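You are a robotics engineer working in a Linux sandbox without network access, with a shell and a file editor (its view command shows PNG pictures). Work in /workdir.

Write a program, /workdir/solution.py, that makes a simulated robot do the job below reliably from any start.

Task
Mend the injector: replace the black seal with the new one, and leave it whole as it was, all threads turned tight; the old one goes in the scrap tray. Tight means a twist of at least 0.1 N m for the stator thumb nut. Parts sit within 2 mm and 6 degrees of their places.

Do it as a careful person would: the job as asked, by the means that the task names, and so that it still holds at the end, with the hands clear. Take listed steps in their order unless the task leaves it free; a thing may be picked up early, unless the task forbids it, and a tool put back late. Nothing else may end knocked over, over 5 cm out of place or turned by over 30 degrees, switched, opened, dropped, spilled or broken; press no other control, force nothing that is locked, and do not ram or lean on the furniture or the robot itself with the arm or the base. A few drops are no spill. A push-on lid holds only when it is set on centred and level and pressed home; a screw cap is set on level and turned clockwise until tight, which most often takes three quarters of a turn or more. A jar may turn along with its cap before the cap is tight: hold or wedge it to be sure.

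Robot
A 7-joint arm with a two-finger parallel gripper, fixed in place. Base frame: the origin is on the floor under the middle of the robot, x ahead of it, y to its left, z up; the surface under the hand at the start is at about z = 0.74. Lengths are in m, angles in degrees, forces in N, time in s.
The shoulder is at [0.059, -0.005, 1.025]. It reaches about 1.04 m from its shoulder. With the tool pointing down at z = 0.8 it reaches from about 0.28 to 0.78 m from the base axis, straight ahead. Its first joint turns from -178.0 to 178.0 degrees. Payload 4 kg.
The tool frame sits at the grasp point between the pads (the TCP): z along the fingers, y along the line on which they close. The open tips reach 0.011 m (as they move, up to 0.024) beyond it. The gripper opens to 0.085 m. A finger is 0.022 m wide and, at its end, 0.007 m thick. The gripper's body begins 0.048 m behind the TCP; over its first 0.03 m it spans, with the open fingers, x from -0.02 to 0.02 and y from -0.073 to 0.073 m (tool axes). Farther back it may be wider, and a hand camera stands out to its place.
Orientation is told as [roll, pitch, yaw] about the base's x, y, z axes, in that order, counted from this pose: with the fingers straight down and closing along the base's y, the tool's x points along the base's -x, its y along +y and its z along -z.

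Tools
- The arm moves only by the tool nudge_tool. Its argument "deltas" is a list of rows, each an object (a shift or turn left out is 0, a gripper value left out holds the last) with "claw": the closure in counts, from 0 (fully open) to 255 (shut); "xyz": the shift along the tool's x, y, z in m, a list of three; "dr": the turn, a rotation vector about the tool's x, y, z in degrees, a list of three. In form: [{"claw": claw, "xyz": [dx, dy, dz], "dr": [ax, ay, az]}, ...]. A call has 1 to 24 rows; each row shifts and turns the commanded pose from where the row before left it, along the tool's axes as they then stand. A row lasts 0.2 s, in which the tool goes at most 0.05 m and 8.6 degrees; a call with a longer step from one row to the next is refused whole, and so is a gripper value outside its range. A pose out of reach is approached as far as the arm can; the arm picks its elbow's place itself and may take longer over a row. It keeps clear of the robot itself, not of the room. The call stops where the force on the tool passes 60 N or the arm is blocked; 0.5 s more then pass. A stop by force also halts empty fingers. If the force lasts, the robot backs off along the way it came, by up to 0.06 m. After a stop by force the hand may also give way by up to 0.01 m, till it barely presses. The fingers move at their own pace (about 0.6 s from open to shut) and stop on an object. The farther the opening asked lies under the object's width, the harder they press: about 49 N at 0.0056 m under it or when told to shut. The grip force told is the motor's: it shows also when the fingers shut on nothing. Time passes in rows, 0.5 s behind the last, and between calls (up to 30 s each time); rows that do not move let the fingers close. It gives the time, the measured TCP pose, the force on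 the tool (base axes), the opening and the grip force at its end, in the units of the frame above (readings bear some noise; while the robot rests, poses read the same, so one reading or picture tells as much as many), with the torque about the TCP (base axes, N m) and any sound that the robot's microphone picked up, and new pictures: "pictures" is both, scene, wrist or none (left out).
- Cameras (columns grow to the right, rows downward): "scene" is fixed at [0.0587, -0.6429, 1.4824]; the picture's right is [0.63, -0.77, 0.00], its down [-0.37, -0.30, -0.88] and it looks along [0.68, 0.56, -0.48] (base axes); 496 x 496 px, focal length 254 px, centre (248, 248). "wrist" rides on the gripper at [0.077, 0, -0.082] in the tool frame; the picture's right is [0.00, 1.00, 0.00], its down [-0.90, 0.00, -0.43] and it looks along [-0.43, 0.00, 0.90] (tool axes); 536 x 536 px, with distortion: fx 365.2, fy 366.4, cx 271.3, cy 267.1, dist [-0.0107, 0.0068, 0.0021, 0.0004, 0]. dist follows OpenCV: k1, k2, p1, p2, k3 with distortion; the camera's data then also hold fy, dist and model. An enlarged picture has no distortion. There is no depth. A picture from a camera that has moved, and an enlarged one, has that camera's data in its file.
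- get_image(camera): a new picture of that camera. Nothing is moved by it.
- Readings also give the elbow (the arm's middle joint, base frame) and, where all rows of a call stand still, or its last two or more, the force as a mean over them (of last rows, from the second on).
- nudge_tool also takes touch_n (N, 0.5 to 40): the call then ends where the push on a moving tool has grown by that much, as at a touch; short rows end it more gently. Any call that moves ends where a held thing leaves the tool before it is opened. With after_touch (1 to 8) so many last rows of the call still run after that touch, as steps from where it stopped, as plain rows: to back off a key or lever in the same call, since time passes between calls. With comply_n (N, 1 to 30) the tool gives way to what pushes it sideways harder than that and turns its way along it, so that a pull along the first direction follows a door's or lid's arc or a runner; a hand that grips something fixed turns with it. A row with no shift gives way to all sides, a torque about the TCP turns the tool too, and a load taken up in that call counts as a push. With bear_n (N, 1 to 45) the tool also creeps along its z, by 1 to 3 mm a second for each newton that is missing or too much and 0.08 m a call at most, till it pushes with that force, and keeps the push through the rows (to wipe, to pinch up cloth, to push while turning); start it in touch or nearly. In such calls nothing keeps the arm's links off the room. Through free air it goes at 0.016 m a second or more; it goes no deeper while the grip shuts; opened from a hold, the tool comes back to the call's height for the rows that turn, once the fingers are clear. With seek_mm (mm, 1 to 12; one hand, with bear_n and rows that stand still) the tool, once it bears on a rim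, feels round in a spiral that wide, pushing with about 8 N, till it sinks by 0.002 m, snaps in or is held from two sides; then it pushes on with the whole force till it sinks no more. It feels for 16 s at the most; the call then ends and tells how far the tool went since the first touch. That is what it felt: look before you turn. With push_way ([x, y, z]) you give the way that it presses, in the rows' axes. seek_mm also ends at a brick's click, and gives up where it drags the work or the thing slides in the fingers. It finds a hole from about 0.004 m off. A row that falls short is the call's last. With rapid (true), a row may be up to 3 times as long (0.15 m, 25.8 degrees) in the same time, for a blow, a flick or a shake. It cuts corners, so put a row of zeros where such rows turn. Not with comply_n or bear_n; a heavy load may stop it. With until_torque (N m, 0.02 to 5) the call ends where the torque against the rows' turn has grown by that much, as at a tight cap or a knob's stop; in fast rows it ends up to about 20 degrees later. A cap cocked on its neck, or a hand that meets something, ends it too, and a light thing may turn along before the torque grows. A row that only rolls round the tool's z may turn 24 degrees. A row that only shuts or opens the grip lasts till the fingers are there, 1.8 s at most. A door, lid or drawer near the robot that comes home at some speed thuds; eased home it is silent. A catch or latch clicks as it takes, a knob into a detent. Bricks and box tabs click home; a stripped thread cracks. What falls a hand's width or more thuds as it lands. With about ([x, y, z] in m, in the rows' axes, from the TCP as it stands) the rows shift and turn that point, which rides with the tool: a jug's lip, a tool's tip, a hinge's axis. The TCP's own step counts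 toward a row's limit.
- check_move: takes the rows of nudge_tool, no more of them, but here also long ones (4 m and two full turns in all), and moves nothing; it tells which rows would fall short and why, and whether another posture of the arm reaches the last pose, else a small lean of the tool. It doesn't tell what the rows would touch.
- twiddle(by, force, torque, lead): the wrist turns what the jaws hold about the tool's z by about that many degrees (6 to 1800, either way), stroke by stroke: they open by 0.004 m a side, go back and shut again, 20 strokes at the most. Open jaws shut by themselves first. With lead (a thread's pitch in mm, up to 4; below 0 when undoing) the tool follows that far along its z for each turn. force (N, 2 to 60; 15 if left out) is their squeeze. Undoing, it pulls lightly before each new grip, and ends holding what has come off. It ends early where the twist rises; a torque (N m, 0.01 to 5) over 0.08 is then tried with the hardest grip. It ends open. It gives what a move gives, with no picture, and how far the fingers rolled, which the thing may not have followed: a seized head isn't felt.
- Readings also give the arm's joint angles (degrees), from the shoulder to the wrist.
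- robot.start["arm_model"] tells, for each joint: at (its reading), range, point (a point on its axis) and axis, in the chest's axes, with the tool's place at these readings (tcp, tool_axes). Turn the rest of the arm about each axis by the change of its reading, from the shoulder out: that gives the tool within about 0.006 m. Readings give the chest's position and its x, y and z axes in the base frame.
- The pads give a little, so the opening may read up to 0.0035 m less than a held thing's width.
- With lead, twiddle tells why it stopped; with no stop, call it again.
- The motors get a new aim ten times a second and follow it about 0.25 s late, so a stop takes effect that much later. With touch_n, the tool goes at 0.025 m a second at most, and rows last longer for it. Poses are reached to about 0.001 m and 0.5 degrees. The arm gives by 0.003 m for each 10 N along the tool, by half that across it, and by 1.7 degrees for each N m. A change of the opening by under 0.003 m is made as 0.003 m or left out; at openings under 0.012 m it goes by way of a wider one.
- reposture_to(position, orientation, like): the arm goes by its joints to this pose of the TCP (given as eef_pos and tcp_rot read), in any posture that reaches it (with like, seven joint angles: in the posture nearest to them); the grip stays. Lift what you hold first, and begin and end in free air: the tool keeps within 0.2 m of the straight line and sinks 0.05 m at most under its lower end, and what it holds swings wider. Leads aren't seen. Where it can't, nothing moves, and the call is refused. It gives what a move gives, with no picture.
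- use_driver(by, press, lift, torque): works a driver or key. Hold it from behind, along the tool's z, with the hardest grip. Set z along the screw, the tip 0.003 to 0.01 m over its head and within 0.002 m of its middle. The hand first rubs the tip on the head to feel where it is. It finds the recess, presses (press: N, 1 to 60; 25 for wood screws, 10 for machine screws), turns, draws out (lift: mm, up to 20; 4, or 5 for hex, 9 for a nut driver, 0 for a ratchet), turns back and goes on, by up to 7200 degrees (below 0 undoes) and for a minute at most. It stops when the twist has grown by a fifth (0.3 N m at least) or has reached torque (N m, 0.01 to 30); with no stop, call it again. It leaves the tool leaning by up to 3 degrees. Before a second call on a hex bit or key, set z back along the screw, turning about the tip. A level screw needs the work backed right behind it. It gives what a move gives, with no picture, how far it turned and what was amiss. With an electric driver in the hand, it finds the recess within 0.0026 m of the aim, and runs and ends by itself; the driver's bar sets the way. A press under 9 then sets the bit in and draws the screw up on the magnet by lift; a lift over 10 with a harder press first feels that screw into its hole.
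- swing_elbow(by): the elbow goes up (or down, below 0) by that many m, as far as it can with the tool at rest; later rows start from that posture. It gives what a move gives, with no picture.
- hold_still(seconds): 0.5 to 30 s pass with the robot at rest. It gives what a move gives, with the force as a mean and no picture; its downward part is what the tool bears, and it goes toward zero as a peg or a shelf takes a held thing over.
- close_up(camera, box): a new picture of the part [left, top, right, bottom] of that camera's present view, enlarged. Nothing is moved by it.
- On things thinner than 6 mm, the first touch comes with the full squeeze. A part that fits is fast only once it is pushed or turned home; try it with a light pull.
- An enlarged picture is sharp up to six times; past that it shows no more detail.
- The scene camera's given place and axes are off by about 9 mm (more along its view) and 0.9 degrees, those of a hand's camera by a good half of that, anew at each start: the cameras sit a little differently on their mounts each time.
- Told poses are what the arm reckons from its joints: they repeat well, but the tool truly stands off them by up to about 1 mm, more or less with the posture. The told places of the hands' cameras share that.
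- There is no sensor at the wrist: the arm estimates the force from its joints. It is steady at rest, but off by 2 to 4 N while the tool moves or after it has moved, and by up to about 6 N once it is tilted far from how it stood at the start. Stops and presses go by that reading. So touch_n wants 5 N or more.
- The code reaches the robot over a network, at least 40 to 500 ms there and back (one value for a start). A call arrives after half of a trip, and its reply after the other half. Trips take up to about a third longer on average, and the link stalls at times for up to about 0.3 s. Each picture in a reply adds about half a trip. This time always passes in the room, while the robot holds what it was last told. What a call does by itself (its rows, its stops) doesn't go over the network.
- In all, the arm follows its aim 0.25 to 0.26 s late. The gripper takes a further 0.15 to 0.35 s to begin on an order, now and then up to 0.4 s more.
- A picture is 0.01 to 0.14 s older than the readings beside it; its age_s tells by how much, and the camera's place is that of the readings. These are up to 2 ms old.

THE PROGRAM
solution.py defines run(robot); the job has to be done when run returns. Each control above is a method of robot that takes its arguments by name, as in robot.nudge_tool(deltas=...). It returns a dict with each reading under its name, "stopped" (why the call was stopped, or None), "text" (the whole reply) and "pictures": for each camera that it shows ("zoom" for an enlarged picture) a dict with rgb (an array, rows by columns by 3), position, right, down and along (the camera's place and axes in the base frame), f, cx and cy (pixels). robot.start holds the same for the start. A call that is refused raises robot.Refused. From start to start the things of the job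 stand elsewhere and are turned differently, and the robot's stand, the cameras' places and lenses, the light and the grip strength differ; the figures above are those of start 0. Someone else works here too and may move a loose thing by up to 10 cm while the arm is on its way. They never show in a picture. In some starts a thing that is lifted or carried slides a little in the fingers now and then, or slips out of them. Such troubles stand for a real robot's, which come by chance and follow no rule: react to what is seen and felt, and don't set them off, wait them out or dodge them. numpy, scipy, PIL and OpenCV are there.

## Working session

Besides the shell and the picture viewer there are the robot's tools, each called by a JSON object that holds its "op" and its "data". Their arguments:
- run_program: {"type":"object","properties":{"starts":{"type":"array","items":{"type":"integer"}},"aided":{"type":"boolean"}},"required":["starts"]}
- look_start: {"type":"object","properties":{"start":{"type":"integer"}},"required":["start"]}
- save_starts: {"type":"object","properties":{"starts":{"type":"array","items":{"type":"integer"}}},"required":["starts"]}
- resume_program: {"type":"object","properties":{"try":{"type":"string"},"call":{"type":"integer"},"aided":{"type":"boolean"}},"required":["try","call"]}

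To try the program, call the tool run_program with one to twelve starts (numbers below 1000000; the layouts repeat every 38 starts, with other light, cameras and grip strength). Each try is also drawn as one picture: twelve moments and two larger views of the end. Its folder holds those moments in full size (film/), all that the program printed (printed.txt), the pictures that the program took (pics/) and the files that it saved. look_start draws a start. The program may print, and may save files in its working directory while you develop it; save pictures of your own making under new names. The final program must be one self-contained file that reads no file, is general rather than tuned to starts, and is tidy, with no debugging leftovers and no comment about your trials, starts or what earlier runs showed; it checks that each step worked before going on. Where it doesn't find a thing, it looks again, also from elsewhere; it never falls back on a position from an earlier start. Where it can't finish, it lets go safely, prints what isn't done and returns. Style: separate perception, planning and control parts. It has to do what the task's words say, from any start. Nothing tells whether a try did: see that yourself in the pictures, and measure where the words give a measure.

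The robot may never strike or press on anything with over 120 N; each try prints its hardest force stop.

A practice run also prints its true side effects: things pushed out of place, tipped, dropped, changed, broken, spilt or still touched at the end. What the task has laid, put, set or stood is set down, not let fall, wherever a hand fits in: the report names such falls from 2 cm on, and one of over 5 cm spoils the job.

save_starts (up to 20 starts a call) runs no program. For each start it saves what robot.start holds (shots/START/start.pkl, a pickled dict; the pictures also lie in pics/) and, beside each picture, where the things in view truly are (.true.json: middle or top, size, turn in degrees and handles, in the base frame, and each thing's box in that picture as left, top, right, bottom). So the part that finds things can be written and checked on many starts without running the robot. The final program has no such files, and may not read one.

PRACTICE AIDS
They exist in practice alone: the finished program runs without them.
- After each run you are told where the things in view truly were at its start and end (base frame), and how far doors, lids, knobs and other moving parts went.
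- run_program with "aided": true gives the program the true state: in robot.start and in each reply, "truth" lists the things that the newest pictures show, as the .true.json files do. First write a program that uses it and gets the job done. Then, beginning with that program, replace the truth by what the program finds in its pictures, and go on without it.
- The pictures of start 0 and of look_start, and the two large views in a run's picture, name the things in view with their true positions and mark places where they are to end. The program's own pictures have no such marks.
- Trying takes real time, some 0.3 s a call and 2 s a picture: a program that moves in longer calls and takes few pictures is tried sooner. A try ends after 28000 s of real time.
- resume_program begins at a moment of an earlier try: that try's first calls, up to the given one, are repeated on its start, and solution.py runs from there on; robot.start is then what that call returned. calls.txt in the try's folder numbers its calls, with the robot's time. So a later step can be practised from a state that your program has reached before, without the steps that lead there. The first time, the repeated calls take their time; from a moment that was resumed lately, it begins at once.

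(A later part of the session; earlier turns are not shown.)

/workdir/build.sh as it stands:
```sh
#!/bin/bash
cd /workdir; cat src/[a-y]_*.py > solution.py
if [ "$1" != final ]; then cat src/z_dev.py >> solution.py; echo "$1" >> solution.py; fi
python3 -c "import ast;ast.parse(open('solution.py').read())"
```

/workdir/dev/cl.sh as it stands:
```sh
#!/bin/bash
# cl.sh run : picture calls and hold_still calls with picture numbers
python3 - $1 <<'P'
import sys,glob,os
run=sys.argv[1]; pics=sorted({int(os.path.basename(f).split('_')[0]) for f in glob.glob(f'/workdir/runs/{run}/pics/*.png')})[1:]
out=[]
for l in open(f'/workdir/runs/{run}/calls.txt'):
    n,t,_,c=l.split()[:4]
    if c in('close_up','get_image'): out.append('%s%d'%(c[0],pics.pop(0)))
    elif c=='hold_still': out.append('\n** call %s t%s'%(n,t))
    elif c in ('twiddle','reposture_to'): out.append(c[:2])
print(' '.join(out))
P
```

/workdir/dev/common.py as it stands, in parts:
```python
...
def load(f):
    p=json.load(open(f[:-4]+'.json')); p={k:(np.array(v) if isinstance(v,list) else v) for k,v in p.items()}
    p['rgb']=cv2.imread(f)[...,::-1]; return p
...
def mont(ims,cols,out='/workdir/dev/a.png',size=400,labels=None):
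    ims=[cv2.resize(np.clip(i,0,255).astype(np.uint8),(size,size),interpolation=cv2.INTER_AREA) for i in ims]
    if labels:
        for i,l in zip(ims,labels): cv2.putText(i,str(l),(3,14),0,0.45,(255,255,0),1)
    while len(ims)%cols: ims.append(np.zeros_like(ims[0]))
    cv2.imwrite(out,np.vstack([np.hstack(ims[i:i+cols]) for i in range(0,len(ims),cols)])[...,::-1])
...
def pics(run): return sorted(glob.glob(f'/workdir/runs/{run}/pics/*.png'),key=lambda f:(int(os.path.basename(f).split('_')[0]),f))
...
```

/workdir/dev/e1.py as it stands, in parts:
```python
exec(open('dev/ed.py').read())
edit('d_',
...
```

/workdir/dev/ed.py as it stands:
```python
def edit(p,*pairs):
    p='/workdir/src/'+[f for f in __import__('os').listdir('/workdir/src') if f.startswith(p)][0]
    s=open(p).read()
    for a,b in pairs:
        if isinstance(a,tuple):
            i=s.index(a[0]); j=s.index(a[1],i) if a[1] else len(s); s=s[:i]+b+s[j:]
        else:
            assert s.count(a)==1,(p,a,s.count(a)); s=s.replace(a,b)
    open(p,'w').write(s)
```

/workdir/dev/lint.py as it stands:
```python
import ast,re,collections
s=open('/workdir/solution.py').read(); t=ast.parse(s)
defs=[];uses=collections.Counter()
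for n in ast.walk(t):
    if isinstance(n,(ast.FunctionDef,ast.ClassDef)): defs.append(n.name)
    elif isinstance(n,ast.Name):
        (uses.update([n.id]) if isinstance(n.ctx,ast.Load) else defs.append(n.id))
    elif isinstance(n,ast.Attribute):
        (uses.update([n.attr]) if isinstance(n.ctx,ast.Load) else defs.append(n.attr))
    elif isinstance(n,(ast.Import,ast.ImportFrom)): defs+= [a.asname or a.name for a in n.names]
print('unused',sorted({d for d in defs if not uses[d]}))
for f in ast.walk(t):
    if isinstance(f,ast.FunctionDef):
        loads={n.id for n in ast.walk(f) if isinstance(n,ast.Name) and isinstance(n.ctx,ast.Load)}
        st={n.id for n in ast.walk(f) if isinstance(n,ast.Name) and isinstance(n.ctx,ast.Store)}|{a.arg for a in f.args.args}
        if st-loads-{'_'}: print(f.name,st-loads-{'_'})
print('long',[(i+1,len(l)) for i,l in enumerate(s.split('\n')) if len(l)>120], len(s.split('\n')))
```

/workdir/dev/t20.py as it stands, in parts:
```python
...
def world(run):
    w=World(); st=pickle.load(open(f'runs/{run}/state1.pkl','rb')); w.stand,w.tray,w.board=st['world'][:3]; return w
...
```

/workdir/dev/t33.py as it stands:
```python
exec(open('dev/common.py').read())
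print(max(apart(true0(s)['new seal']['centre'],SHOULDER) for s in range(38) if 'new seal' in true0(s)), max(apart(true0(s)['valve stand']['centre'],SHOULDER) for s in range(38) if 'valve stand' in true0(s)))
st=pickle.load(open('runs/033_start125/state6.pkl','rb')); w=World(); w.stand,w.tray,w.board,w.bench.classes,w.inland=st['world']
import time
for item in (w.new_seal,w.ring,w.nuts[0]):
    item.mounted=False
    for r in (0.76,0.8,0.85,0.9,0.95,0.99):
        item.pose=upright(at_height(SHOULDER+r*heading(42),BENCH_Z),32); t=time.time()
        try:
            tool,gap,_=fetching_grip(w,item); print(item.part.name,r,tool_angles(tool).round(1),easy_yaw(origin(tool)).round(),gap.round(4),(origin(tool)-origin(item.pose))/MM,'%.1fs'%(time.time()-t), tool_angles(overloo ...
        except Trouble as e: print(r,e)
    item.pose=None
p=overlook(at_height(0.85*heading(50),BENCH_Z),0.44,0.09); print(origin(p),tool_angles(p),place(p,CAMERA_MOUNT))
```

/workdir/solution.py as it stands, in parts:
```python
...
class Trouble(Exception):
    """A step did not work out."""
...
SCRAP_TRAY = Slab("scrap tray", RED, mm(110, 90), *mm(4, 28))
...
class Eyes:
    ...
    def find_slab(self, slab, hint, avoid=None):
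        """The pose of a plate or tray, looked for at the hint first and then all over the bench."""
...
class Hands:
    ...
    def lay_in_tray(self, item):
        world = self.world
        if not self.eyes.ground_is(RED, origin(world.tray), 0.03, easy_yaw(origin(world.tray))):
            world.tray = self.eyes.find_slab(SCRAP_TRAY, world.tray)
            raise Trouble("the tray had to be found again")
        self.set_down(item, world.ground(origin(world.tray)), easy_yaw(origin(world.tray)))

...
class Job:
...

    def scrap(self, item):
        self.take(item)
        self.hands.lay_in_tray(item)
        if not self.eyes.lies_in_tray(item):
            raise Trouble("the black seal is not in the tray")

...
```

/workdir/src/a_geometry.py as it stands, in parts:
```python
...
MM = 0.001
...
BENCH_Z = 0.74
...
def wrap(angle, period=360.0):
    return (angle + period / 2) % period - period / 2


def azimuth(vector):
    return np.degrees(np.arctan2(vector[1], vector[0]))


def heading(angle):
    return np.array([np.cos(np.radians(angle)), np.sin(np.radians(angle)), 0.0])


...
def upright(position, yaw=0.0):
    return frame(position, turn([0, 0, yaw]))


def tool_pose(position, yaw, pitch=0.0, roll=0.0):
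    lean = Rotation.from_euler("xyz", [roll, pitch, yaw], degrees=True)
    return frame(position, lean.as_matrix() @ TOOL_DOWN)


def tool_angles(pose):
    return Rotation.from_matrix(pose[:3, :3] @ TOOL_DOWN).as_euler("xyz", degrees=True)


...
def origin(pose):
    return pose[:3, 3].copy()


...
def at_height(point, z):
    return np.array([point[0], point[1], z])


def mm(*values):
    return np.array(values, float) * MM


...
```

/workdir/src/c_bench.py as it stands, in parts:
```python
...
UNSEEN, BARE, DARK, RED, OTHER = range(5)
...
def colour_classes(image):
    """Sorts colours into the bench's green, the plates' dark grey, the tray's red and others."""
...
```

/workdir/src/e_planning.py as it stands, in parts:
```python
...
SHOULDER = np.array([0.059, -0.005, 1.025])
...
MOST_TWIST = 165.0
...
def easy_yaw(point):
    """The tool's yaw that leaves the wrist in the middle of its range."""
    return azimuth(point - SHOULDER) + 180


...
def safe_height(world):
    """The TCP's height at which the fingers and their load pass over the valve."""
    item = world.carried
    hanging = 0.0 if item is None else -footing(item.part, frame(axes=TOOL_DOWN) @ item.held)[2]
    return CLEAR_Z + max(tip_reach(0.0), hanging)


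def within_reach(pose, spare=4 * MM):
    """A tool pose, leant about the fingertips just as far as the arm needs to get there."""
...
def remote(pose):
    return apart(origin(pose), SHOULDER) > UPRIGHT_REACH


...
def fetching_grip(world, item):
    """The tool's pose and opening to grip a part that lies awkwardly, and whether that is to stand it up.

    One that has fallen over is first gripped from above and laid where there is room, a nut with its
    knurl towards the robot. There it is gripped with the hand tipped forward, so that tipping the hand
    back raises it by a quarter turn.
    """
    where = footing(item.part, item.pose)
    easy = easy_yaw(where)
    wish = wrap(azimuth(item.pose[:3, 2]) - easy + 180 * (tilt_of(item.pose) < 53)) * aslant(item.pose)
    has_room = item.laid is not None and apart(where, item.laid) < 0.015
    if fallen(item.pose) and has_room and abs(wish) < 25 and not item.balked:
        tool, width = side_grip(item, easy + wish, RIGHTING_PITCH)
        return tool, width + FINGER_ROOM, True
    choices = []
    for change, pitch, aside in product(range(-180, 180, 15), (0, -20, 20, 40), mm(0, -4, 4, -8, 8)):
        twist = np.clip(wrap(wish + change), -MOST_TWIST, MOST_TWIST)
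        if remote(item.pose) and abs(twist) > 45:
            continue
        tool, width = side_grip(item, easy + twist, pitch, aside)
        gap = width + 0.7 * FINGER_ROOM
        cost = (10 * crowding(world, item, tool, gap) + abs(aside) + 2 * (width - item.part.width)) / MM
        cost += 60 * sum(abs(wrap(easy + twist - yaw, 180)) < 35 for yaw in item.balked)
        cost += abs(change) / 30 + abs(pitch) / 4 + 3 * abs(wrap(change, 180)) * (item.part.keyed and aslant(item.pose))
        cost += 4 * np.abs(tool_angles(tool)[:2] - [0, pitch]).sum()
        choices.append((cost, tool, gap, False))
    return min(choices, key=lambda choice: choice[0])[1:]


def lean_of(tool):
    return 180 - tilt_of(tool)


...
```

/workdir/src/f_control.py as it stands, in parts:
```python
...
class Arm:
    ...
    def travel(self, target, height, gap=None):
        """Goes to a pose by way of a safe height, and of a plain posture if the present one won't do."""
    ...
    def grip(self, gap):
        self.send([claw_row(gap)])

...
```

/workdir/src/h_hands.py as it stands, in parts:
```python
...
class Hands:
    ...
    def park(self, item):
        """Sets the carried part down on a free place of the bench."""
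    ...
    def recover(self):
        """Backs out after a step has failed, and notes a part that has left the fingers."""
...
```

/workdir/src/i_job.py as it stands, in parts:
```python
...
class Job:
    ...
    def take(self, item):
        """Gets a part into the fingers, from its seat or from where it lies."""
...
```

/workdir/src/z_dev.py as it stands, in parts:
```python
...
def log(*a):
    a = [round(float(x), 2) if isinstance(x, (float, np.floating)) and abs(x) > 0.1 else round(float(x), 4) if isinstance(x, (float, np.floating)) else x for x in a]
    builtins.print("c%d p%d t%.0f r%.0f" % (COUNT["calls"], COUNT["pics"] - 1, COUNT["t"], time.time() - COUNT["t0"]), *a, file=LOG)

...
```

```bash
cd /workdir && cat > /tmp/e.py <<'E'
exec(open('dev/ed.py').read())
edit('e_', ('''        cost += 4 * np.abs(tool_angles(tool)[:2] - [0, pitch]).sum()
''',''),
('''        if remote(item.pose) and abs(twist) > 45:
            continue
''',''),
('''    choices = []
    for change, pitch, aside in product(range(-180, 180, 15), (0, -20, 20, 40), mm(0, -4, 4, -8, 8)):
        twist = np.clip(wrap(wish + change), -MOST_TWIST, MOST_TWIST)
''','''    pitches, most_twist = ([30], 30.0) if remote(item.pose) else ([0, -20, 20], MOST_TWIST)
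    choices = []
    for change, pitch, aside in product(range(-180, 180, 15), pitches, mm(0, -4, 4, -8, 8)):
        twist = np.clip(wrap(wish + change), -most_twist, most_twist)
'''))
E
python3 /tmp/e.py; python3 dev/t33.py | head -7
cat > dev/x4.py <<'E'
LIMIT, ATTEMPTS, SEARCHES = 1, 4, 1
def EXTRA(job):
    w, arm = job.world, job.arm
    k = int(abs(job.robot.start["pictures"]["scene"]["position"][0]) * 1e6) % 1000
    item = [w.new_seal, w.new_seal, w.nuts[0]][k % 3]
    def far():
        job.take(item)
        b = azimuth(origin(w.board) - SHOULDER) - 3
        point = at_height(SHOULDER + (0.84 + 0.02 * (k % 4)) * heading(b), BENCH_Z + 0.045 + 0.02 * (k % 2))
        arm.travel(within_reach(tool_pose(point, easy_yaw(point), 0)), safe_height(w))
        arm.grip(item.part.width + 0.015); job.hands.recover()
        item.pose = upright(at_height(SHOULDER + 0.5 * heading(b + 12), BENCH_Z))
        log("FAR", item.part.name, point)
    def fetch():
        job.take(item); log("TAKEN", item.held[:3, 3] / MM, lean_of(item.held)); job.hands.park(item)
    return [("far", far), ("fetch", fetch)]
SEARCH_STEPS = []
E
./build.sh "$(cat dev/x4.py)"
```

```text
0.75646149935076 0.7055388012008978
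new seal 0.76 [   0.     5.8 -138. ] 222.0 0.0344 [-1.352 -1.217 25.508] 1.4s [   0.   25. -138.]
new seal 0.8 [   0.   30. -138.] 222.0 0.0344 [-4.925 -4.434 26.866] 0.1s [   0.   25. -138.]
new seal 0.85 [   0.   30. -138.] 222.0 0.0344 [-4.925 -4.434 26.866] 0.1s [   0.   25. -138.]
new seal 0.9 [   0.    32.1 -138. ] 222.0 0.0344 [-5.345 -4.813 26.767] 0.4s [   0.   32. -138.]
new seal 0.95 [   0.    43.5 -138. ] 222.0 0.0344 [-7.444 -6.703 25.631] 0.9s [   0.   41. -138.]
new seal 0.99 [   0.    55.6 -138. ] 222.0 0.0344 [-9.274 -8.35  23.363] 1.4s [   0.   50. -138.]
```

{"op": "run_program", "data": {"starts": [125,3,7,12,22,31], "aided": true}}

```text
start 125: the program ran to its end; ended at 206 s after 95 calls; force stops 0; side effects: none; picture: runs/034_start125/film.png
truly, at the start (base frame, m): valve stand middle [0.635, 0.309, 0.791], turned -78.0 degrees; new seal middle [0.235, 0.544, 0.759], turned -73.0 degrees; stator ring middle [0.635, 0.309, 0.811], turned -78.0 degrees; stator head middle [0.635, 0.309, 0.827], turned -78.0 degrees; stator thumb nut middle [0.631, 0.33, 0.846], turned -78.0 degrees; stator thumb nut middle [0.64, 0.289, 0.846], turned -78.0 degrees; scrap top [0.392, 0.457, 0.744], turned -23.0 degrees
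truly, at the end (base frame, m): valve stand middle [0.635, 0.309, 0.791], turned -78.0 degrees; new seal middle [0.489, 0.342, 0.745], turned -154.0 degrees; stator ring middle [0.635, 0.309, 0.811], turned -78.0 degrees; stator head middle [0.635, 0.309, 0.827], turned -78.0 degrees; stator thumb nut middle [0.631, 0.33, 0.846], turned -78.0 degrees; stator thumb nut middle [0.64, 0.289, 0.846], turned -78.0 degrees; scrap top [0.392, 0.457, 0.744], turned -23.0 degrees; scrap tray middle [0.392, 0.457, 0.754], turned -23.0 degrees; seal board middle [0.235, 0.544, 0.747], turned -73.0 degrees
The injector is mended.

start 3: the program ran to its end; ended at 206 s after 102 calls; force stops 0; side effects: none; picture: runs/034_start3/film.png
truly, at the start (base frame, m): valve stand middle [0.494, 0.333, 0.791], turned -88.0 degrees; new seal middle [0.26, 0.568, 0.759], turned -41.0 degrees; stator ring middle [0.494, 0.333, 0.811], turned -88.0 degrees; stator head middle [0.494, 0.333, 0.827], turned -88.0 degrees; stator thumb nut middle [0.493, 0.354, 0.846], turned -88.0 degrees; stator thumb nut middle [0.494, 0.312, 0.846], turned -88.0 degrees; scrap top [0.412, 0.502, 0.744], turned -37.0 degrees
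truly, at the end (base frame, m): valve stand middle [0.494, 0.333, 0.791], turned -88.0 degrees; new seal middle [0.609, 0.203, 0.745], turned -172.0 degrees; stator ring middle [0.494, 0.333, 0.811], turned -88.0 degrees; stator head middle [0.494, 0.333, 0.827], turned -88.0 degrees; stator thumb nut middle [0.493, 0.354, 0.846], turned -88.0 degrees; stator thumb nut middle [0.494, 0.312, 0.846], turned -88.0 degrees; scrap top [0.412, 0.502, 0.744], turned -37.0 degrees
Trouble: the new seal is not where it was
The injector is mended.

start 7: the program ran to its end; ended at 211 s after 95 calls; force stops 0; side effects: none; picture: runs/034_start7/film.png
truly, at the start (base frame, m): valve stand middle [0.607, 0.356, 0.791], turned -29.0 degrees; new seal middle [0.361, 0.495, 0.759], turned -43.0 degrees; stator ring middle [0.607, 0.356, 0.811], turned -29.0 degrees; stator head middle [0.607, 0.356, 0.827], turned -29.0 degrees; stator thumb nut middle [0.589, 0.366, 0.846], turned -29.0 degrees; stator thumb nut middle [0.625, 0.345, 0.846], turned -29.0 degrees; scrap top [0.423, 0.384, 0.744], turned 61.0 degrees; seal board middle [0.361, 0.495, 0.747], turned -43.0 degrees; scrap tray middle [0.423, 0.384, 0.754], turned 61.0 degrees
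truly, at the end (base frame, m): valve stand middle [0.607, 0.356, 0.791], turned -29.0 degrees; new seal middle [0.603, 0.202, 0.745], turned 33.0 degrees; stator ring middle [0.607, 0.356, 0.811], turned -29.0 degrees; stator head middle [0.607, 0.356, 0.827], turned -29.0 degrees; stator thumb nut middle [0.589, 0.366, 0.846], turned -29.0 degrees; stator thumb nut middle [0.625, 0.345, 0.846], turned -29.0 degrees; scrap top [0.423, 0.384, 0.744], turned 61.0 degrees; scrap tray middle [0.423, 0.384, 0.754], turned 61.0 degrees
The injector is mended.

start 12: the program ran to its end; ended at 221 s after 106 calls; force stops 0; side effects: none; picture: runs/034_start12/film.png
truly, at the start (base frame, m): valve stand middle [0.625, 0.221, 0.791], turned -59.0 degrees; new seal middle [0.441, 0.548, 0.759], turned -35.0 degrees; stator ring middle [0.625, 0.221, 0.811], turned -59.0 degrees; stator head middle [0.625, 0.221, 0.827], turned -59.0 degrees; scrap top [0.565, 0.463, 0.744], turned -66.0 degrees
truly, at the end (base frame, m): valve stand middle [0.625, 0.221, 0.791], turned -59.0 degrees; new seal middle [0.516, 0.327, 0.745], turned 27.0 degrees; stator ring middle [0.625, 0.221, 0.811], turned -59.0 degrees; stator head middle [0.625, 0.221, 0.827], turned -59.0 degrees; scrap top [0.565, 0.463, 0.744], turned -66.0 degrees; scrap tray middle [0.565, 0.463, 0.754], turned -66.0 degrees; seal board middle [0.441, 0.548, 0.747], turned -35.0 degrees
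Trouble: the fingers missed the new seal
The injector is mended.

start 22: the program ran to its end; ended at 395 s after 176 calls; force stops 0; side effects: none; picture: runs/034_start22/film.png
truly, at the start (base frame, m): valve stand middle [0.601, 0.386, 0.791], turned -40.0 degrees; stator ring middle [0.601, 0.386, 0.811], turned -40.0 degrees; stator head middle [0.601, 0.386, 0.827], turned -40.0 degrees; stator thumb nut middle [0.585, 0.399, 0.846], turned -40.0 degrees; stator thumb nut middle [0.617, 0.372, 0.846], turned -40.0 degrees; scrap top [0.527, 0.54, 0.744], turned 137.0 degrees; scrap tray middle [0.527, 0.54, 0.754], turned 137.0 degrees; seal board middle [0.365, 0.628, 0.747], turned -20.0 degrees
truly, at the end (base frame, m): valve stand middle [0.601, 0.386, 0.791], turned -40.0 degrees; stator ring middle [0.601, 0.386, 0.811], turned -40.0 degrees; stator head middle [0.601, 0.386, 0.827], turned -40.0 degrees; stator thumb nut middle [0.448, 0.434, 0.751], turned 71.0 degrees; scrap top [0.527, 0.54, 0.744], turned 137.0 degrees; scrap tray middle [0.527, 0.54, 0.754], turned 137.0 degrees; seal board middle [0.365, 0.628, 0.747], turned -20.0 degrees
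Trouble: the fingers missed the thumb nut
The injector is mended.

start 31: the program ran to its end; ended at 196 s after 94 calls; force stops 0; side effects: none; picture: runs/034_start31/film.png
truly, at the start (base frame, m): valve stand middle [0.54, 0.262, 0.791], turned -24.0 degrees; stator ring middle [0.54, 0.262, 0.811], turned -24.0 degrees; stator head middle [0.54, 0.262, 0.827], turned -24.0 degrees; scrap top [0.461, 0.434, 0.744], turned -74.0 degrees
truly, at the end (base frame, m): valve stand middle [0.54, 0.262, 0.791], turned -24.0 degrees; new seal middle [0.662, 0.167, 0.745], turned 1.0 degrees; stator ring middle [0.54, 0.262, 0.811], turned -24.0 degrees; stator head middle [0.54, 0.262, 0.827], turned -24.0 degrees; stator thumb nut middle [0.521, 0.271, 0.846], turned -24.0 degrees; stator thumb nut middle [0.559, 0.253, 0.846], turned -24.0 degrees; scrap top [0.461, 0.434, 0.744], turned -74.0 degrees; scrap tray middle [0.461, 0.434, 0.754], turned -74.0 degrees
The injector is mended.
```

```bash
cd /workdir && for r in 125 3 7 12 22 31; do echo "== $r"; grep -E "FAR|TAKEN|PRINT T|  find |fetch |set_down [a-z]+ [a-z]+  " runs/034_start$r/log.txt | grep -v "===" | cut -c1-130; done
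```

```text
== 125
c16 p8 t42 r64    find new seal  [234.28 544.47 756.08] tilt 0 az 0
c34 p10 t84 r120 FAR new seal [0.36 0.78 0.79]
c42 p14 t105 r151    find new seal  [351.02 806.01 740.86] tilt 0 az 0
c65 p15 t152 r218    set_down new seal  [472.22 354.63 740.  ] tilt 0 az -0
c65 p15 t152 r218    fetch new seal 
c68 p16 t156 r226    find new seal  [472.13 354.67 740.98] tilt 0 az 0
c81 p18 t178 r255 TAKEN [-0.58 -0.36 24.94] 0.31
c91 p20 t195 r287    set_down new seal  [488.97 343.42 740.  ] tilt 0 az -0
c95 p20 t206 r299 PRINT The injector is mended.
== 3
c16 p8 t38 r61    find new seal  [259.53 567.49 755.32] tilt 0 az 0
c32 p10 t73 r116 FAR new seal [0.37 0.78 0.79]
c40 p14 t92 r149    find new seal  [370.32 791.47 739.94] tilt 0 az 0
c61 p15 t131 r207    set_down new seal  [573.42 198.95 740.  ] tilt 0 az -0
c61 p15 t131 r207    fetch new seal 
c64 p16 t135 r213    find new seal  [573.11 198.86 739.91] tilt 0 az 0
c67 p17 t141 r222 PRINT Trouble: the new seal is not where it was
c77 p21 t165 r257    find new seal  [485.39 186.33 739.61] tilt 0 az 0
c88 p23 t181 r283 TAKEN [ 0.35  0.93 24.53] 0.33
c98 p25 t196 r312    set_down new seal  [608.45 201.43 740.  ] tilt 0 az -0
c102 p25 t206 r325 PRINT The injector is mended.
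== 7
c15 p8 t35 r55    find new seal  [362.   495.38 756.71] tilt 0 az 0
c34 p10 t79 r122 FAR new seal [0.53 0.69 0.79]
c40 p13 t90 r148    find new seal  [536.79 690.67 756.8 ] tilt 90 az -132
c65 p14 t153 r238    set_down new seal  [573.06 193.99 740.  ] tilt 0 az -0
c65 p14 t153 r238    set_down new seal  [573.06 193.99 740.  ] tilt 0 az -0
c65 p14 t153 r238    fetch new seal 
c68 p15 t158 r247    find new seal  [574.11 191.25 741.44] tilt 0 az 0
c81 p17 t181 r279 TAKEN [-0.67  0.1  24.42] 0.19
c91 p19 t199 r313    set_down new seal  [604.47 203.05 740.  ] tilt 0 az -0
c95 p19 t211 r327 PRINT The injector is mended.
== 12
c15 p8 t38 r60    find new seal  [441.06 547.3  756.6 ] tilt 0 az 0
c32 p10 t74 r118 FAR new seal [0.57 0.66 0.79]
c40 p14 t95 r153    find new seal  [581.7  656.05 740.31] tilt 0 az 0
c47 p14 t108 r168    fetch ['new seal'] RAISED Trouble('the fingers missed the new seal')
c47 p14 t108 r168 PRINT Trouble: the fingers missed the new seal
c58 p18 t136 r208    find new seal  [510.01 685.65 740.86] tilt 0 az 0
c79 p19 t173 r268    set_down new seal  [508.49 314.22 740.  ] tilt 0 az -0
c79 p19 t173 r268    fetch new seal 
c82 p20 t178 r275    find new seal  [508.7  314.36 741.03] tilt 0 az 0
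c92 p22 t194 r300 TAKEN [-0.13  0.31 24.96] 0.29
c102 p24 t209 r332    set_down new seal  [515.79 326.54 740.  ] tilt 0 az -0
c106 p24 t221 r346 PRINT The injector is mended.
== 22
c47 p9 t165 r353 FAR thumb nut [0.47 0.73 0.79]
c55 p13 t179 r373    find thumb nut  [463.01 725.87 748.5 ] tilt 90 az -115
c78 p14 t219 r436    set_down thumb nut  [428.94 402.28 740.  ] tilt 0 az -0
c78 p14 t219 r436    fetch thumb nut 
c83 p16 t226 r447    find thumb nut  [433.89 410.83 748.5 ] tilt 90 az -135
c93 p16 t244 r464    fetch ['thumb nut'] RAISED Trouble('the fingers missed the thumb nut')
c93 p16 t244 r464 PRINT Trouble: the fingers missed the thumb nut
c107 p23 t271 r501    find thumb nut  [453.19 459.5  748.5 ] tilt 90 az -135
c124 p24 t304 r553    set_down thumb nut  [364.66 454.71 740.  ] tilt 0 az 0
c124 p24 t304 r553    fetch thumb nut 
c129 p26 t310 r564    find thumb nut  [370.71 464.71 748.5 ] tilt 90 az -125
c149 p26 t346 r609    set_down thumb nut  [364.93 454.47 740.  ] tilt 0 az -0
c149 p26 t346 r609    fetch thumb nut 
c152 p27 t350 r614    find thumb nut  [364.56 454.16 740.  ] tilt 0 az 0
c162 p29 t367 r636 TAKEN [ 0.04 -0.39 25.83] 0.24
c172 p31 t384 r666    set_down thumb nut  [447.99 434.11 740.  ] tilt 0 az -0
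c176 p31 t395 r678 PRINT The injector is mended.
== 31
c15 p8 t39 r60    find new seal  [393.   582.03 756.57] tilt 0 az 0
c34 p10 t81 r117 FAR new seal [0.52 0.7  0.79]
c42 p14 t101 r148    find new seal  [518.14 725.31 741.2 ] tilt 0 az 0
c65 p15 t146 r213    set_down new seal  [598.38 122.81 740.  ] tilt 0 az -0
c65 p15 t146 r213    fetch new seal 
c68 p16 t150 r221    find new seal  [597.31 123.01 741.42] tilt 0 az 0
c80 p18 t169 r247 TAKEN [-0.41 -0.12 24.47] 0.15
c90 p20 t184 r275    set_down new seal  [662.   167.43 740.  ] tilt 0 az -0
c94 p20 t196 r288 PRINT The injector is mended.
```

```bash
cd /workdir && cat > /tmp/e.py <<'E'
exec(open('dev/ed.py').read())
edit('i_', ('''    def scrap(self, item):
        self.take(item)
''','''    def scrap(self, item):
        self.world.tray = self.eyes.find_slab(SCRAP_TRAY, self.world.tray)
        self.take(item)
'''))
edit('h_', ('''            world.tray = self.eyes.find_slab(SCRAP_TRAY, world.tray)
            raise Trouble("the tray had to be found again")
''','''            raise Trouble("the tray is not where it was")
'''))
E
python3 /tmp/e.py; ./build.sh final && python3 dev/lint.py; awk 'length>120' solution.py; grep -nEi "truth|open\(|debug|pickle" solution.py; cp solution.py old/final35.py; rm -rf old/src35; cp -r src old/src35
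```

```text
unused ['_', '__init__']
long [] 1795
```

{"op": "run_program", "data": {"starts": [136,137,138,139,140,141,142,143,144,145,147,148]}}

```text
start 136: the program ran to its end; ended at 893 s after 391 calls; force stops 0; side effects: none; picture: runs/035_start136/film.png
truly, at the start (base frame, m): valve stand middle [0.601, 0.386, 0.791], turned -40.0 degrees; new seal middle [0.365, 0.628, 0.759], turned -20.0 degrees; stator ring middle [0.601, 0.386, 0.811], turned -40.0 degrees; stator head middle [0.601, 0.386, 0.827], turned -40.0 degrees; scrap top [0.527, 0.54, 0.744], turned 137.0 degrees
truly, at the end (base frame, m): valve stand middle [0.601, 0.386, 0.791], turned -40.0 degrees; stator ring middle [0.601, 0.386, 0.811], turned -41.0 degrees; stator head middle [0.601, 0.386, 0.827], turned -41.0 degrees; stator thumb nut middle [0.585, 0.399, 0.846], turned 162.0 degrees; stator thumb nut middle [0.617, 0.372, 0.846], turned 179.0 degrees; black seal middle [0.529, 0.541, 0.748], turned 49.0 degrees; scrap top [0.527, 0.54, 0.744], turned 137.0 degrees; scrap tray middle [0.527, 0.54, 0.754], turned 137.0 degrees
The injector is mended.

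start 137: the program ran to its end; ended at 906 s after 394 calls; force stops 0; side effects: none; picture: runs/035_start137/film.png
truly, at the start (base frame, m): valve stand middle [0.615, 0.185, 0.791], turned -5.0 degrees; stator ring middle [0.615, 0.185, 0.811], turned -5.0 degrees; stator head middle [0.615, 0.185, 0.827], turned -5.0 degrees; stator thumb nut middle [0.594, 0.187, 0.846], turned -5.0 degrees; stator thumb nut middle [0.636, 0.183, 0.846], turned -5.0 degrees; scrap top [0.442, 0.336, 0.744], turned -65.0 degrees; scrap tray middle [0.442, 0.336, 0.754], turned -65.0 degrees
truly, at the end (base frame, m): valve stand middle [0.615, 0.185, 0.791], turned -5.0 degrees; stator ring middle [0.614, 0.185, 0.811], turned -5.0 degrees; stator head middle [0.615, 0.185, 0.827], turned -5.0 degrees; stator thumb nut middle [0.594, 0.187, 0.846], turned -173.0 degrees; stator thumb nut middle [0.636, 0.183, 0.846], turned -176.0 degrees; black seal middle [0.447, 0.336, 0.748], turned 41.0 degrees; scrap top [0.442, 0.336, 0.744], turned -65.0 degrees; scrap tray middle [0.442, 0.336, 0.754], turned -65.0 degrees
The injector is mended.

start 138: the program ran to its end; ended at 923 s after 388 calls; force stops 0; side effects: none; picture: runs/035_start138/film.png
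truly, at the start (base frame, m): valve stand middle [0.574, 0.408, 0.791], turned -5.0 degrees; new seal middle [0.31, 0.632, 0.759], turned -63.0 degrees; stator ring middle [0.574, 0.408, 0.811], turned -5.0 degrees; stator head middle [0.574, 0.408, 0.827], turned -5.0 degrees; stator thumb nut middle [0.553, 0.41, 0.846], turned -5.0 degrees; stator thumb nut middle [0.595, 0.407, 0.846], turned -5.0 degrees; scrap top [0.411, 0.504, 0.744], turned -56.0 degrees; scrap tray middle [0.411, 0.504, 0.754], turned -56.0 degrees; seal board middle [0.31, 0.632, 0.747], turned -63.0 degrees
truly, at the end (base frame, m): valve stand middle [0.574, 0.409, 0.791], turned -5.0 degrees; stator ring middle [0.574, 0.409, 0.811], turned -6.0 degrees; stator head middle [0.574, 0.409, 0.827], turned -5.0 degrees; stator thumb nut middle [0.553, 0.41, 0.846], turned -141.0 degrees; stator thumb nut middle [0.595, 0.407, 0.846], turned -140.0 degrees; black seal middle [0.412, 0.511, 0.748], turned 56.0 degrees; scrap top [0.411, 0.505, 0.744], turned -56.0 degrees; scrap tray middle [0.411, 0.505, 0.754], turned -56.0 degrees
The injector is mended.

start 139: the program ran to its end; ended at 956 s after 398 calls; force stops 0; side effects: none; picture: runs/035_start139/film.png
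truly, at the start (base frame, m): valve stand middle [0.663, 0.354, 0.791], turned 12.0 degrees; new seal middle [0.337, 0.519, 0.759], turned -34.0 degrees; stator ring middle [0.663, 0.354, 0.811], turned 12.0 degrees; stator head middle [0.663, 0.354, 0.827], turned 12.0 degrees; stator thumb nut middle [0.643, 0.349, 0.846], turned 12.0 degrees; stator thumb nut middle [0.684, 0.358, 0.846], turned 12.0 degrees; scrap top [0.516, 0.433, 0.744], turned -107.0 degrees; scrap tray middle [0.516, 0.433, 0.754], turned -107.0 degrees; seal board middle [0.337, 0.519, 0.747], turned -34.0 degrees
truly, at the end (base frame, m): valve stand middle [0.663, 0.354, 0.791], turned 12.0 degrees; stator ring middle [0.664, 0.354, 0.811], turned 12.0 degrees; stator head middle [0.664, 0.354, 0.827], turned 12.0 degrees; stator thumb nut middle [0.643, 0.349, 0.846], turned -156.0 degrees; stator thumb nut middle [0.684, 0.358, 0.846], turned -156.0 degrees; scrap top [0.517, 0.434, 0.744], turned -107.0 degrees; scrap tray middle [0.517, 0.434, 0.754], turned -107.0 degrees; seal board middle [0.337, 0.519, 0.747], turned -34.0 degrees
The injector is mended.

start 140: the program ran to its end; ended at 1287 s after 471 calls; force stops 0; side effects: none; picture: runs/035_start140/film.png
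truly, at the start (base frame, m): valve stand middle [0.294, 0.53, 0.791], turned -81.0 degrees; new seal middle [-0.143, 0.491, 0.759], turned -8.0 degrees; stator ring middle [0.294, 0.53, 0.811], turned -81.0 degrees; stator head middle [0.294, 0.53, 0.827], turned -81.0 degrees; stator thumb nut middle [0.291, 0.551, 0.846], turned -81.0 degrees; stator thumb nut middle [0.297, 0.51, 0.846], turned -81.0 degrees; scrap top [-0.002, 0.556, 0.744], turned 142.0 degrees; scrap tray middle [-0.002, 0.556, 0.754], turned 142.0 degrees; seal board middle [-0.143, 0.491, 0.747], turned -8.0 degrees
truly, at the end (base frame, m): valve stand middle [0.294, 0.53, 0.791], turned -81.0 degrees; stator ring middle [0.294, 0.531, 0.811], turned -82.0 degrees; stator head middle [0.294, 0.531, 0.827], turned -82.0 degrees; stator thumb nut middle [0.291, 0.551, 0.846], turned -79.0 degrees; stator thumb nut middle [0.297, 0.51, 0.846], turned 113.0 degrees; black seal middle [-0.004, 0.559, 0.748], turned -83.0 degrees; scrap top [-0.002, 0.556, 0.744], turned 142.0 degrees; scrap tray middle [-0.002, 0.556, 0.754], turned 142.0 degrees
Trouble: the thumb nut did not catch its thread
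Trouble: a part slipped from the fingers
The injector is mended.

start 141: the program ran to its end; ended at 869 s after 394 calls; force stops 0; side effects: none; picture: runs/035_start141/film.png
truly, at the start (base frame, m): valve stand middle [0.443, 0.28, 0.791], turned -39.0 degrees; new seal middle [0.233, 0.53, 0.759], turned -57.0 degrees; stator ring middle [0.443, 0.28, 0.811], turned -39.0 degrees; stator head middle [0.443, 0.28, 0.827], turned -39.0 degrees; scrap top [0.398, 0.455, 0.744], turned 147.0 degrees
truly, at the end (base frame, m): valve stand middle [0.443, 0.279, 0.791], turned -39.0 degrees; stator ring middle [0.442, 0.28, 0.811], turned -38.0 degrees; stator head middle [0.442, 0.28, 0.827], turned -38.0 degrees; stator thumb nut middle [0.427, 0.293, 0.846], turned 151.0 degrees; stator thumb nut middle [0.459, 0.266, 0.846], turned 158.0 degrees; black seal middle [0.398, 0.458, 0.748], turned 53.0 degrees; scrap top [0.398, 0.455, 0.744], turned 147.0 degrees; scrap tray middle [0.398, 0.455, 0.754], turned 147.0 degrees; seal board middle [0.233, 0.53, 0.747], turned -57.0 degrees
The injector is mended.

start 142: the program ran to its end; ended at 935 s after 380 calls; force stops 0; side effects: none; picture: runs/035_start142/film.png
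truly, at the start (base frame, m): valve stand middle [0.569, 0.331, 0.791], turned -15.0 degrees; new seal middle [0.335, 0.592, 0.759], turned -34.0 degrees; stator ring middle [0.569, 0.331, 0.811], turned -15.0 degrees; stator head middle [0.569, 0.331, 0.827], turned -15.0 degrees; stator thumb nut middle [0.549, 0.336, 0.846], turned -15.0 degrees; stator thumb nut middle [0.589, 0.326, 0.846], turned -15.0 degrees; scrap top [0.47, 0.523, 0.744], turned 149.0 degrees
truly, at the end (base frame, m): valve stand middle [0.569, 0.331, 0.791], turned -15.0 degrees; stator ring middle [0.569, 0.331, 0.811], turned -14.0 degrees; stator head middle [0.569, 0.331, 0.827], turned -15.0 degrees; stator thumb nut middle [0.549, 0.336, 0.846], turned -154.0 degrees; stator thumb nut middle [0.589, 0.326, 0.846], turned -141.0 degrees; black seal middle [0.473, 0.527, 0.748], turned 54.0 degrees; scrap top [0.471, 0.525, 0.744], turned 149.0 degrees; scrap tray middle [0.471, 0.525, 0.754], turned 149.0 degrees
The injector is mended.

start 143: the program ran to its end; ended at 1066 s after 384 calls; force stops 0; side effects: none; picture: runs/035_start143/film.png
truly, at the start (base frame, m): valve stand middle [0.554, 0.353, 0.791], turned -73.0 degrees; new seal middle [0.288, 0.515, 0.759], turned -28.0 degrees; stator ring middle [0.554, 0.353, 0.811], turned -73.0 degrees; stator head middle [0.554, 0.353, 0.827], turned -73.0 degrees; stator thumb nut middle [0.548, 0.373, 0.846], turned -73.0 degrees; stator thumb nut middle [0.56, 0.333, 0.846], turned -73.0 degrees; scrap top [0.429, 0.459, 0.744], turned -156.0 degrees; seal board middle [0.288, 0.515, 0.747], turned -28.0 degrees
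truly, at the end (base frame, m): valve stand middle [0.554, 0.353, 0.791], turned -73.0 degrees; stator ring middle [0.554, 0.353, 0.811], turned -72.0 degrees; stator head middle [0.554, 0.353, 0.827], turned -72.0 degrees; stator thumb nut middle [0.548, 0.373, 0.846], turned 116.0 degrees; stator thumb nut middle [0.56, 0.333, 0.846], turned 122.0 degrees; black seal middle [0.433, 0.462, 0.748], turned -129.0 degrees; scrap top [0.43, 0.459, 0.744], turned -156.0 degrees; scrap tray middle [0.43, 0.459, 0.754], turned -156.0 degrees; seal board middle [0.288, 0.515, 0.747], turned -28.0 degrees
Trouble: the stator ring is not where it was
The injector is mended.

start 144: the program ran to its end; ended at 920 s after 404 calls; force stops 0; side effects: none; picture: runs/035_start144/film.png
truly, at the start (base frame, m): valve stand middle [0.547, 0.409, 0.791], turned -74.0 degrees; new seal middle [0.397, 0.669, 0.759], turned -34.0 degrees; stator ring middle [0.547, 0.409, 0.811], turned -74.0 degrees; stator head middle [0.547, 0.409, 0.827], turned -74.0 degrees; stator thumb nut middle [0.541, 0.429, 0.846], turned -74.0 degrees; stator thumb nut middle [0.552, 0.388, 0.846], turned -74.0 degrees; scrap top [0.497, 0.577, 0.744], turned -46.0 degrees
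truly, at the end (base frame, m): valve stand middle [0.547, 0.409, 0.791], turned -74.0 degrees; stator head middle [0.546, 0.409, 0.827], turned -74.0 degrees; stator thumb nut middle [0.541, 0.429, 0.846], turned 110.0 degrees; stator thumb nut middle [0.552, 0.388, 0.846], turned 132.0 degrees; black seal middle [0.498, 0.576, 0.748], turned -127.0 degrees; scrap top [0.498, 0.577, 0.744], turned -46.0 degrees; scrap tray middle [0.498, 0.577, 0.754], turned -46.0 degrees
The injector is mended.

start 145: the program ran to its end; ended at 955 s after 402 calls; force stops 0; side effects: none; picture: runs/035_start145/film.png
truly, at the start (base frame, m): valve stand middle [0.54, 0.262, 0.791], turned -24.0 degrees; stator ring middle [0.54, 0.262, 0.811], turned -24.0 degrees; stator head middle [0.54, 0.262, 0.827], turned -24.0 degrees; scrap top [0.461, 0.434, 0.744], turned -74.0 degrees
truly, at the end (base frame, m): valve stand middle [0.54, 0.262, 0.791], turned -24.0 degrees; stator ring middle [0.541, 0.262, 0.811], turned -24.0 degrees; stator head middle [0.54, 0.261, 0.827], turned -24.0 degrees; stator thumb nut middle [0.521, 0.27, 0.846], turned 156.0 degrees; stator thumb nut middle [0.559, 0.253, 0.846], turned -179.0 degrees; black seal middle [0.463, 0.44, 0.748], turned 48.0 degrees; scrap top [0.461, 0.434, 0.744], turned -74.0 degrees; scrap tray middle [0.461, 0.434, 0.754], turned -74.0 degrees
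The injector is mended.

start 147: the program ran to its end; ended at 892 s after 402 calls; force stops 0; side effects: none; picture: runs/035_start147/film.png
truly, at the start (base frame, m): valve stand middle [0.24, 0.459, 0.791], turned 60.0 degrees; new seal middle [-0.132, 0.559, 0.759], turned 17.0 degrees; stator head middle [0.24, 0.459, 0.827], turned 60.0 degrees; scrap top [0.027, 0.524, 0.744], turned 36.0 degrees
truly, at the end (base frame, m): valve stand middle [0.242, 0.458, 0.791], turned 59.0 degrees; stator ring middle [0.242, 0.459, 0.811], turned 59.0 degrees; stator head middle [0.242, 0.459, 0.827], turned 60.0 degrees; stator thumb nut middle [0.231, 0.44, 0.846], turned -123.0 degrees; stator thumb nut middle [0.252, 0.476, 0.846], turned -98.0 degrees; black seal middle [0.025, 0.525, 0.748], turned 94.0 degrees; scrap top [0.026, 0.524, 0.744], turned 36.0 degrees; scrap tray middle [0.026, 0.524, 0.754], turned 36.0 degrees
Trouble: a part slipped from the fingers
The injector is mended.

start 148: the program ran to its end; ended at 990 s after 396 calls; force stops 0; side effects: none; picture: runs/035_start148/film.png
truly, at the start (base frame, m): valve stand middle [0.629, 0.341, 0.791], turned -73.0 degrees; stator ring middle [0.629, 0.341, 0.811], turned -73.0 degrees; stator head middle [0.629, 0.341, 0.827], turned -73.0 degrees; stator thumb nut middle [0.635, 0.321, 0.846], turned -73.0 degrees; scrap top [0.454, 0.45, 0.744], turned -56.0 degrees; scrap tray middle [0.454, 0.45, 0.754], turned -56.0 degrees; seal board middle [0.329, 0.517, 0.747], turned -36.0 degrees
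truly, at the end (base frame, m): valve stand middle [0.629, 0.341, 0.791], turned -73.0 degrees; stator ring middle [0.629, 0.342, 0.811], turned -72.0 degrees; stator head middle [0.629, 0.341, 0.827], turned -73.0 degrees; stator thumb nut middle [0.623, 0.361, 0.846], turned 113.0 degrees; stator thumb nut middle [0.636, 0.321, 0.846], turned 125.0 degrees; black seal middle [0.456, 0.456, 0.748], turned -131.0 degrees; scrap top [0.454, 0.451, 0.744], turned -56.0 degrees; scrap tray middle [0.454, 0.451, 0.754], turned -56.0 degrees; seal board middle [0.329, 0.517, 0.747], turned -36.0 degrees
The injector is mended.
```

```bash
cd /workdir && cat > dev/fin.py <<'E'
exec(open('dev/common.py').read())
# per run: the tray with the old seal, the valve with ring and new seal, the finished valve
ims=[];lab=[]
for run in sorted(glob.glob('runs/%s_*'%sys.argv[1])):
    run=run[5:]; P=pics(run); J=[json.load(open(f[:-4]+'.json')) for f in P]; I=[cv2.imread(f)[...,::-1] for f in P]
    wide=[k for k,f in enumerate(P) if 'wrist' in f and k>2 and J[k]['position'][2]<1.02]
    k=max(wide,key=lambda k:((colour_classes(I[k].astype(np.float32))==RED).mean()>0.05)*k); ims.append(I[k]); lab.append(run[9:]+' tray')
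    def tan(im):
        c=im[im.shape[0]//2-25:im.shape[0]//2+25,im.shape[1]//2-25:im.shape[1]//2+25].reshape(-1,3).mean(0); return c[0]/c[2]
    last=len(P)-1; V=np.array(J[last]['position'])
    Z=[k for k in range(k+7,min(k+16,len(P))) if 'zoom' in P[k] and np.hypot(*(np.array(J[k]['position'])-V)[:2])<0.075 and J[k]['position'][2]>0.95]
    k=Z[-1] if len(sys.argv)<3 else Z[0]
    cand=[z for z in Z if (colour_classes(I[z].astype(np.float32))==DARK).mean()>0.3 and tan(I[z])>1.9]
    ims.append(I[(cand or Z)[-1]]); lab.append(run[9:]+' new seal')
    ims.append(I[last]); lab.append(run[9:]+' last')
mont(ims,6,size=250,labels=lab)
E
python3 dev/fin.py 035; for s in 140 143 147; do echo "== $s"; bash dev/cl.sh 035_start$s; done
```

```text
== 140
re g4 g7 c9 c12 c14 c17 c19 c56 g58 c62 c72 c102 g104 c107 c116 c130 g132 c135 c144 c152 c153 g156 c159 g168 c170 c182 g184 c188 g196 c198 c202 c211 c214 c215 c218 c227 c229 c233 c246 c249 c250 c253 c267 c270 c273 c285 c288 c289 c292 c301 c303 c307 c323 c325 c326 c327 
** call 283 t654.3 g332 c335 c336 
** call 296 t681.2 c345 c349 
** call 315 t715.8 c366 g370 c371 c373 g388 c398 c400 c420 c423 c434 c436 c437 c440 tw tw tw c468 c471 c480 c482 c483 c486 tw tw c516 tw tw 
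** call 468 t1279.2
== 143
re g4 g7 c9 c12 c14 c17 c19 c62 g64 c68 c78 c111 g113 c116 c125 c133 g135 c139 c147 c155 g157 c161 g169 c172 c179 g181 c185 g193 c195 c199 c206 c208 c209 c212 c227 c229 c233 
** call 193 t484.5 c237 g240 c241 c244 c247 c263 c265 c266 c269 c281 c284 c287 c296 c298 c299 c303 c317 c319 c322 c331 c333 c334 c337 tw tw c376 c379 c390 c392 c393 c396 tw tw tw c421 tw tw 
** call 381 t1059.5
== 147
re g4 g7 c9 c12 c14 c17 c19 c56 g58 c62 c71 c108 g110 c113 c122 
** call 107 t295.7 c138 c141 c148 g150 c154 c162 c173 g175 c178 g187 c189 c203 g205 c208 g217 c219 c222 c235 c237 c238 c241 c250 c252 c255 c267 c269 c270 c273 c282 c284 c288 c300 c302 c303 c306 c321 c323 c326 c339 c341 c342 c345 tw tw c377 c380 c397 c399 c400 c403 tw tw c436 tw tw 
** call 399 t888.2
```

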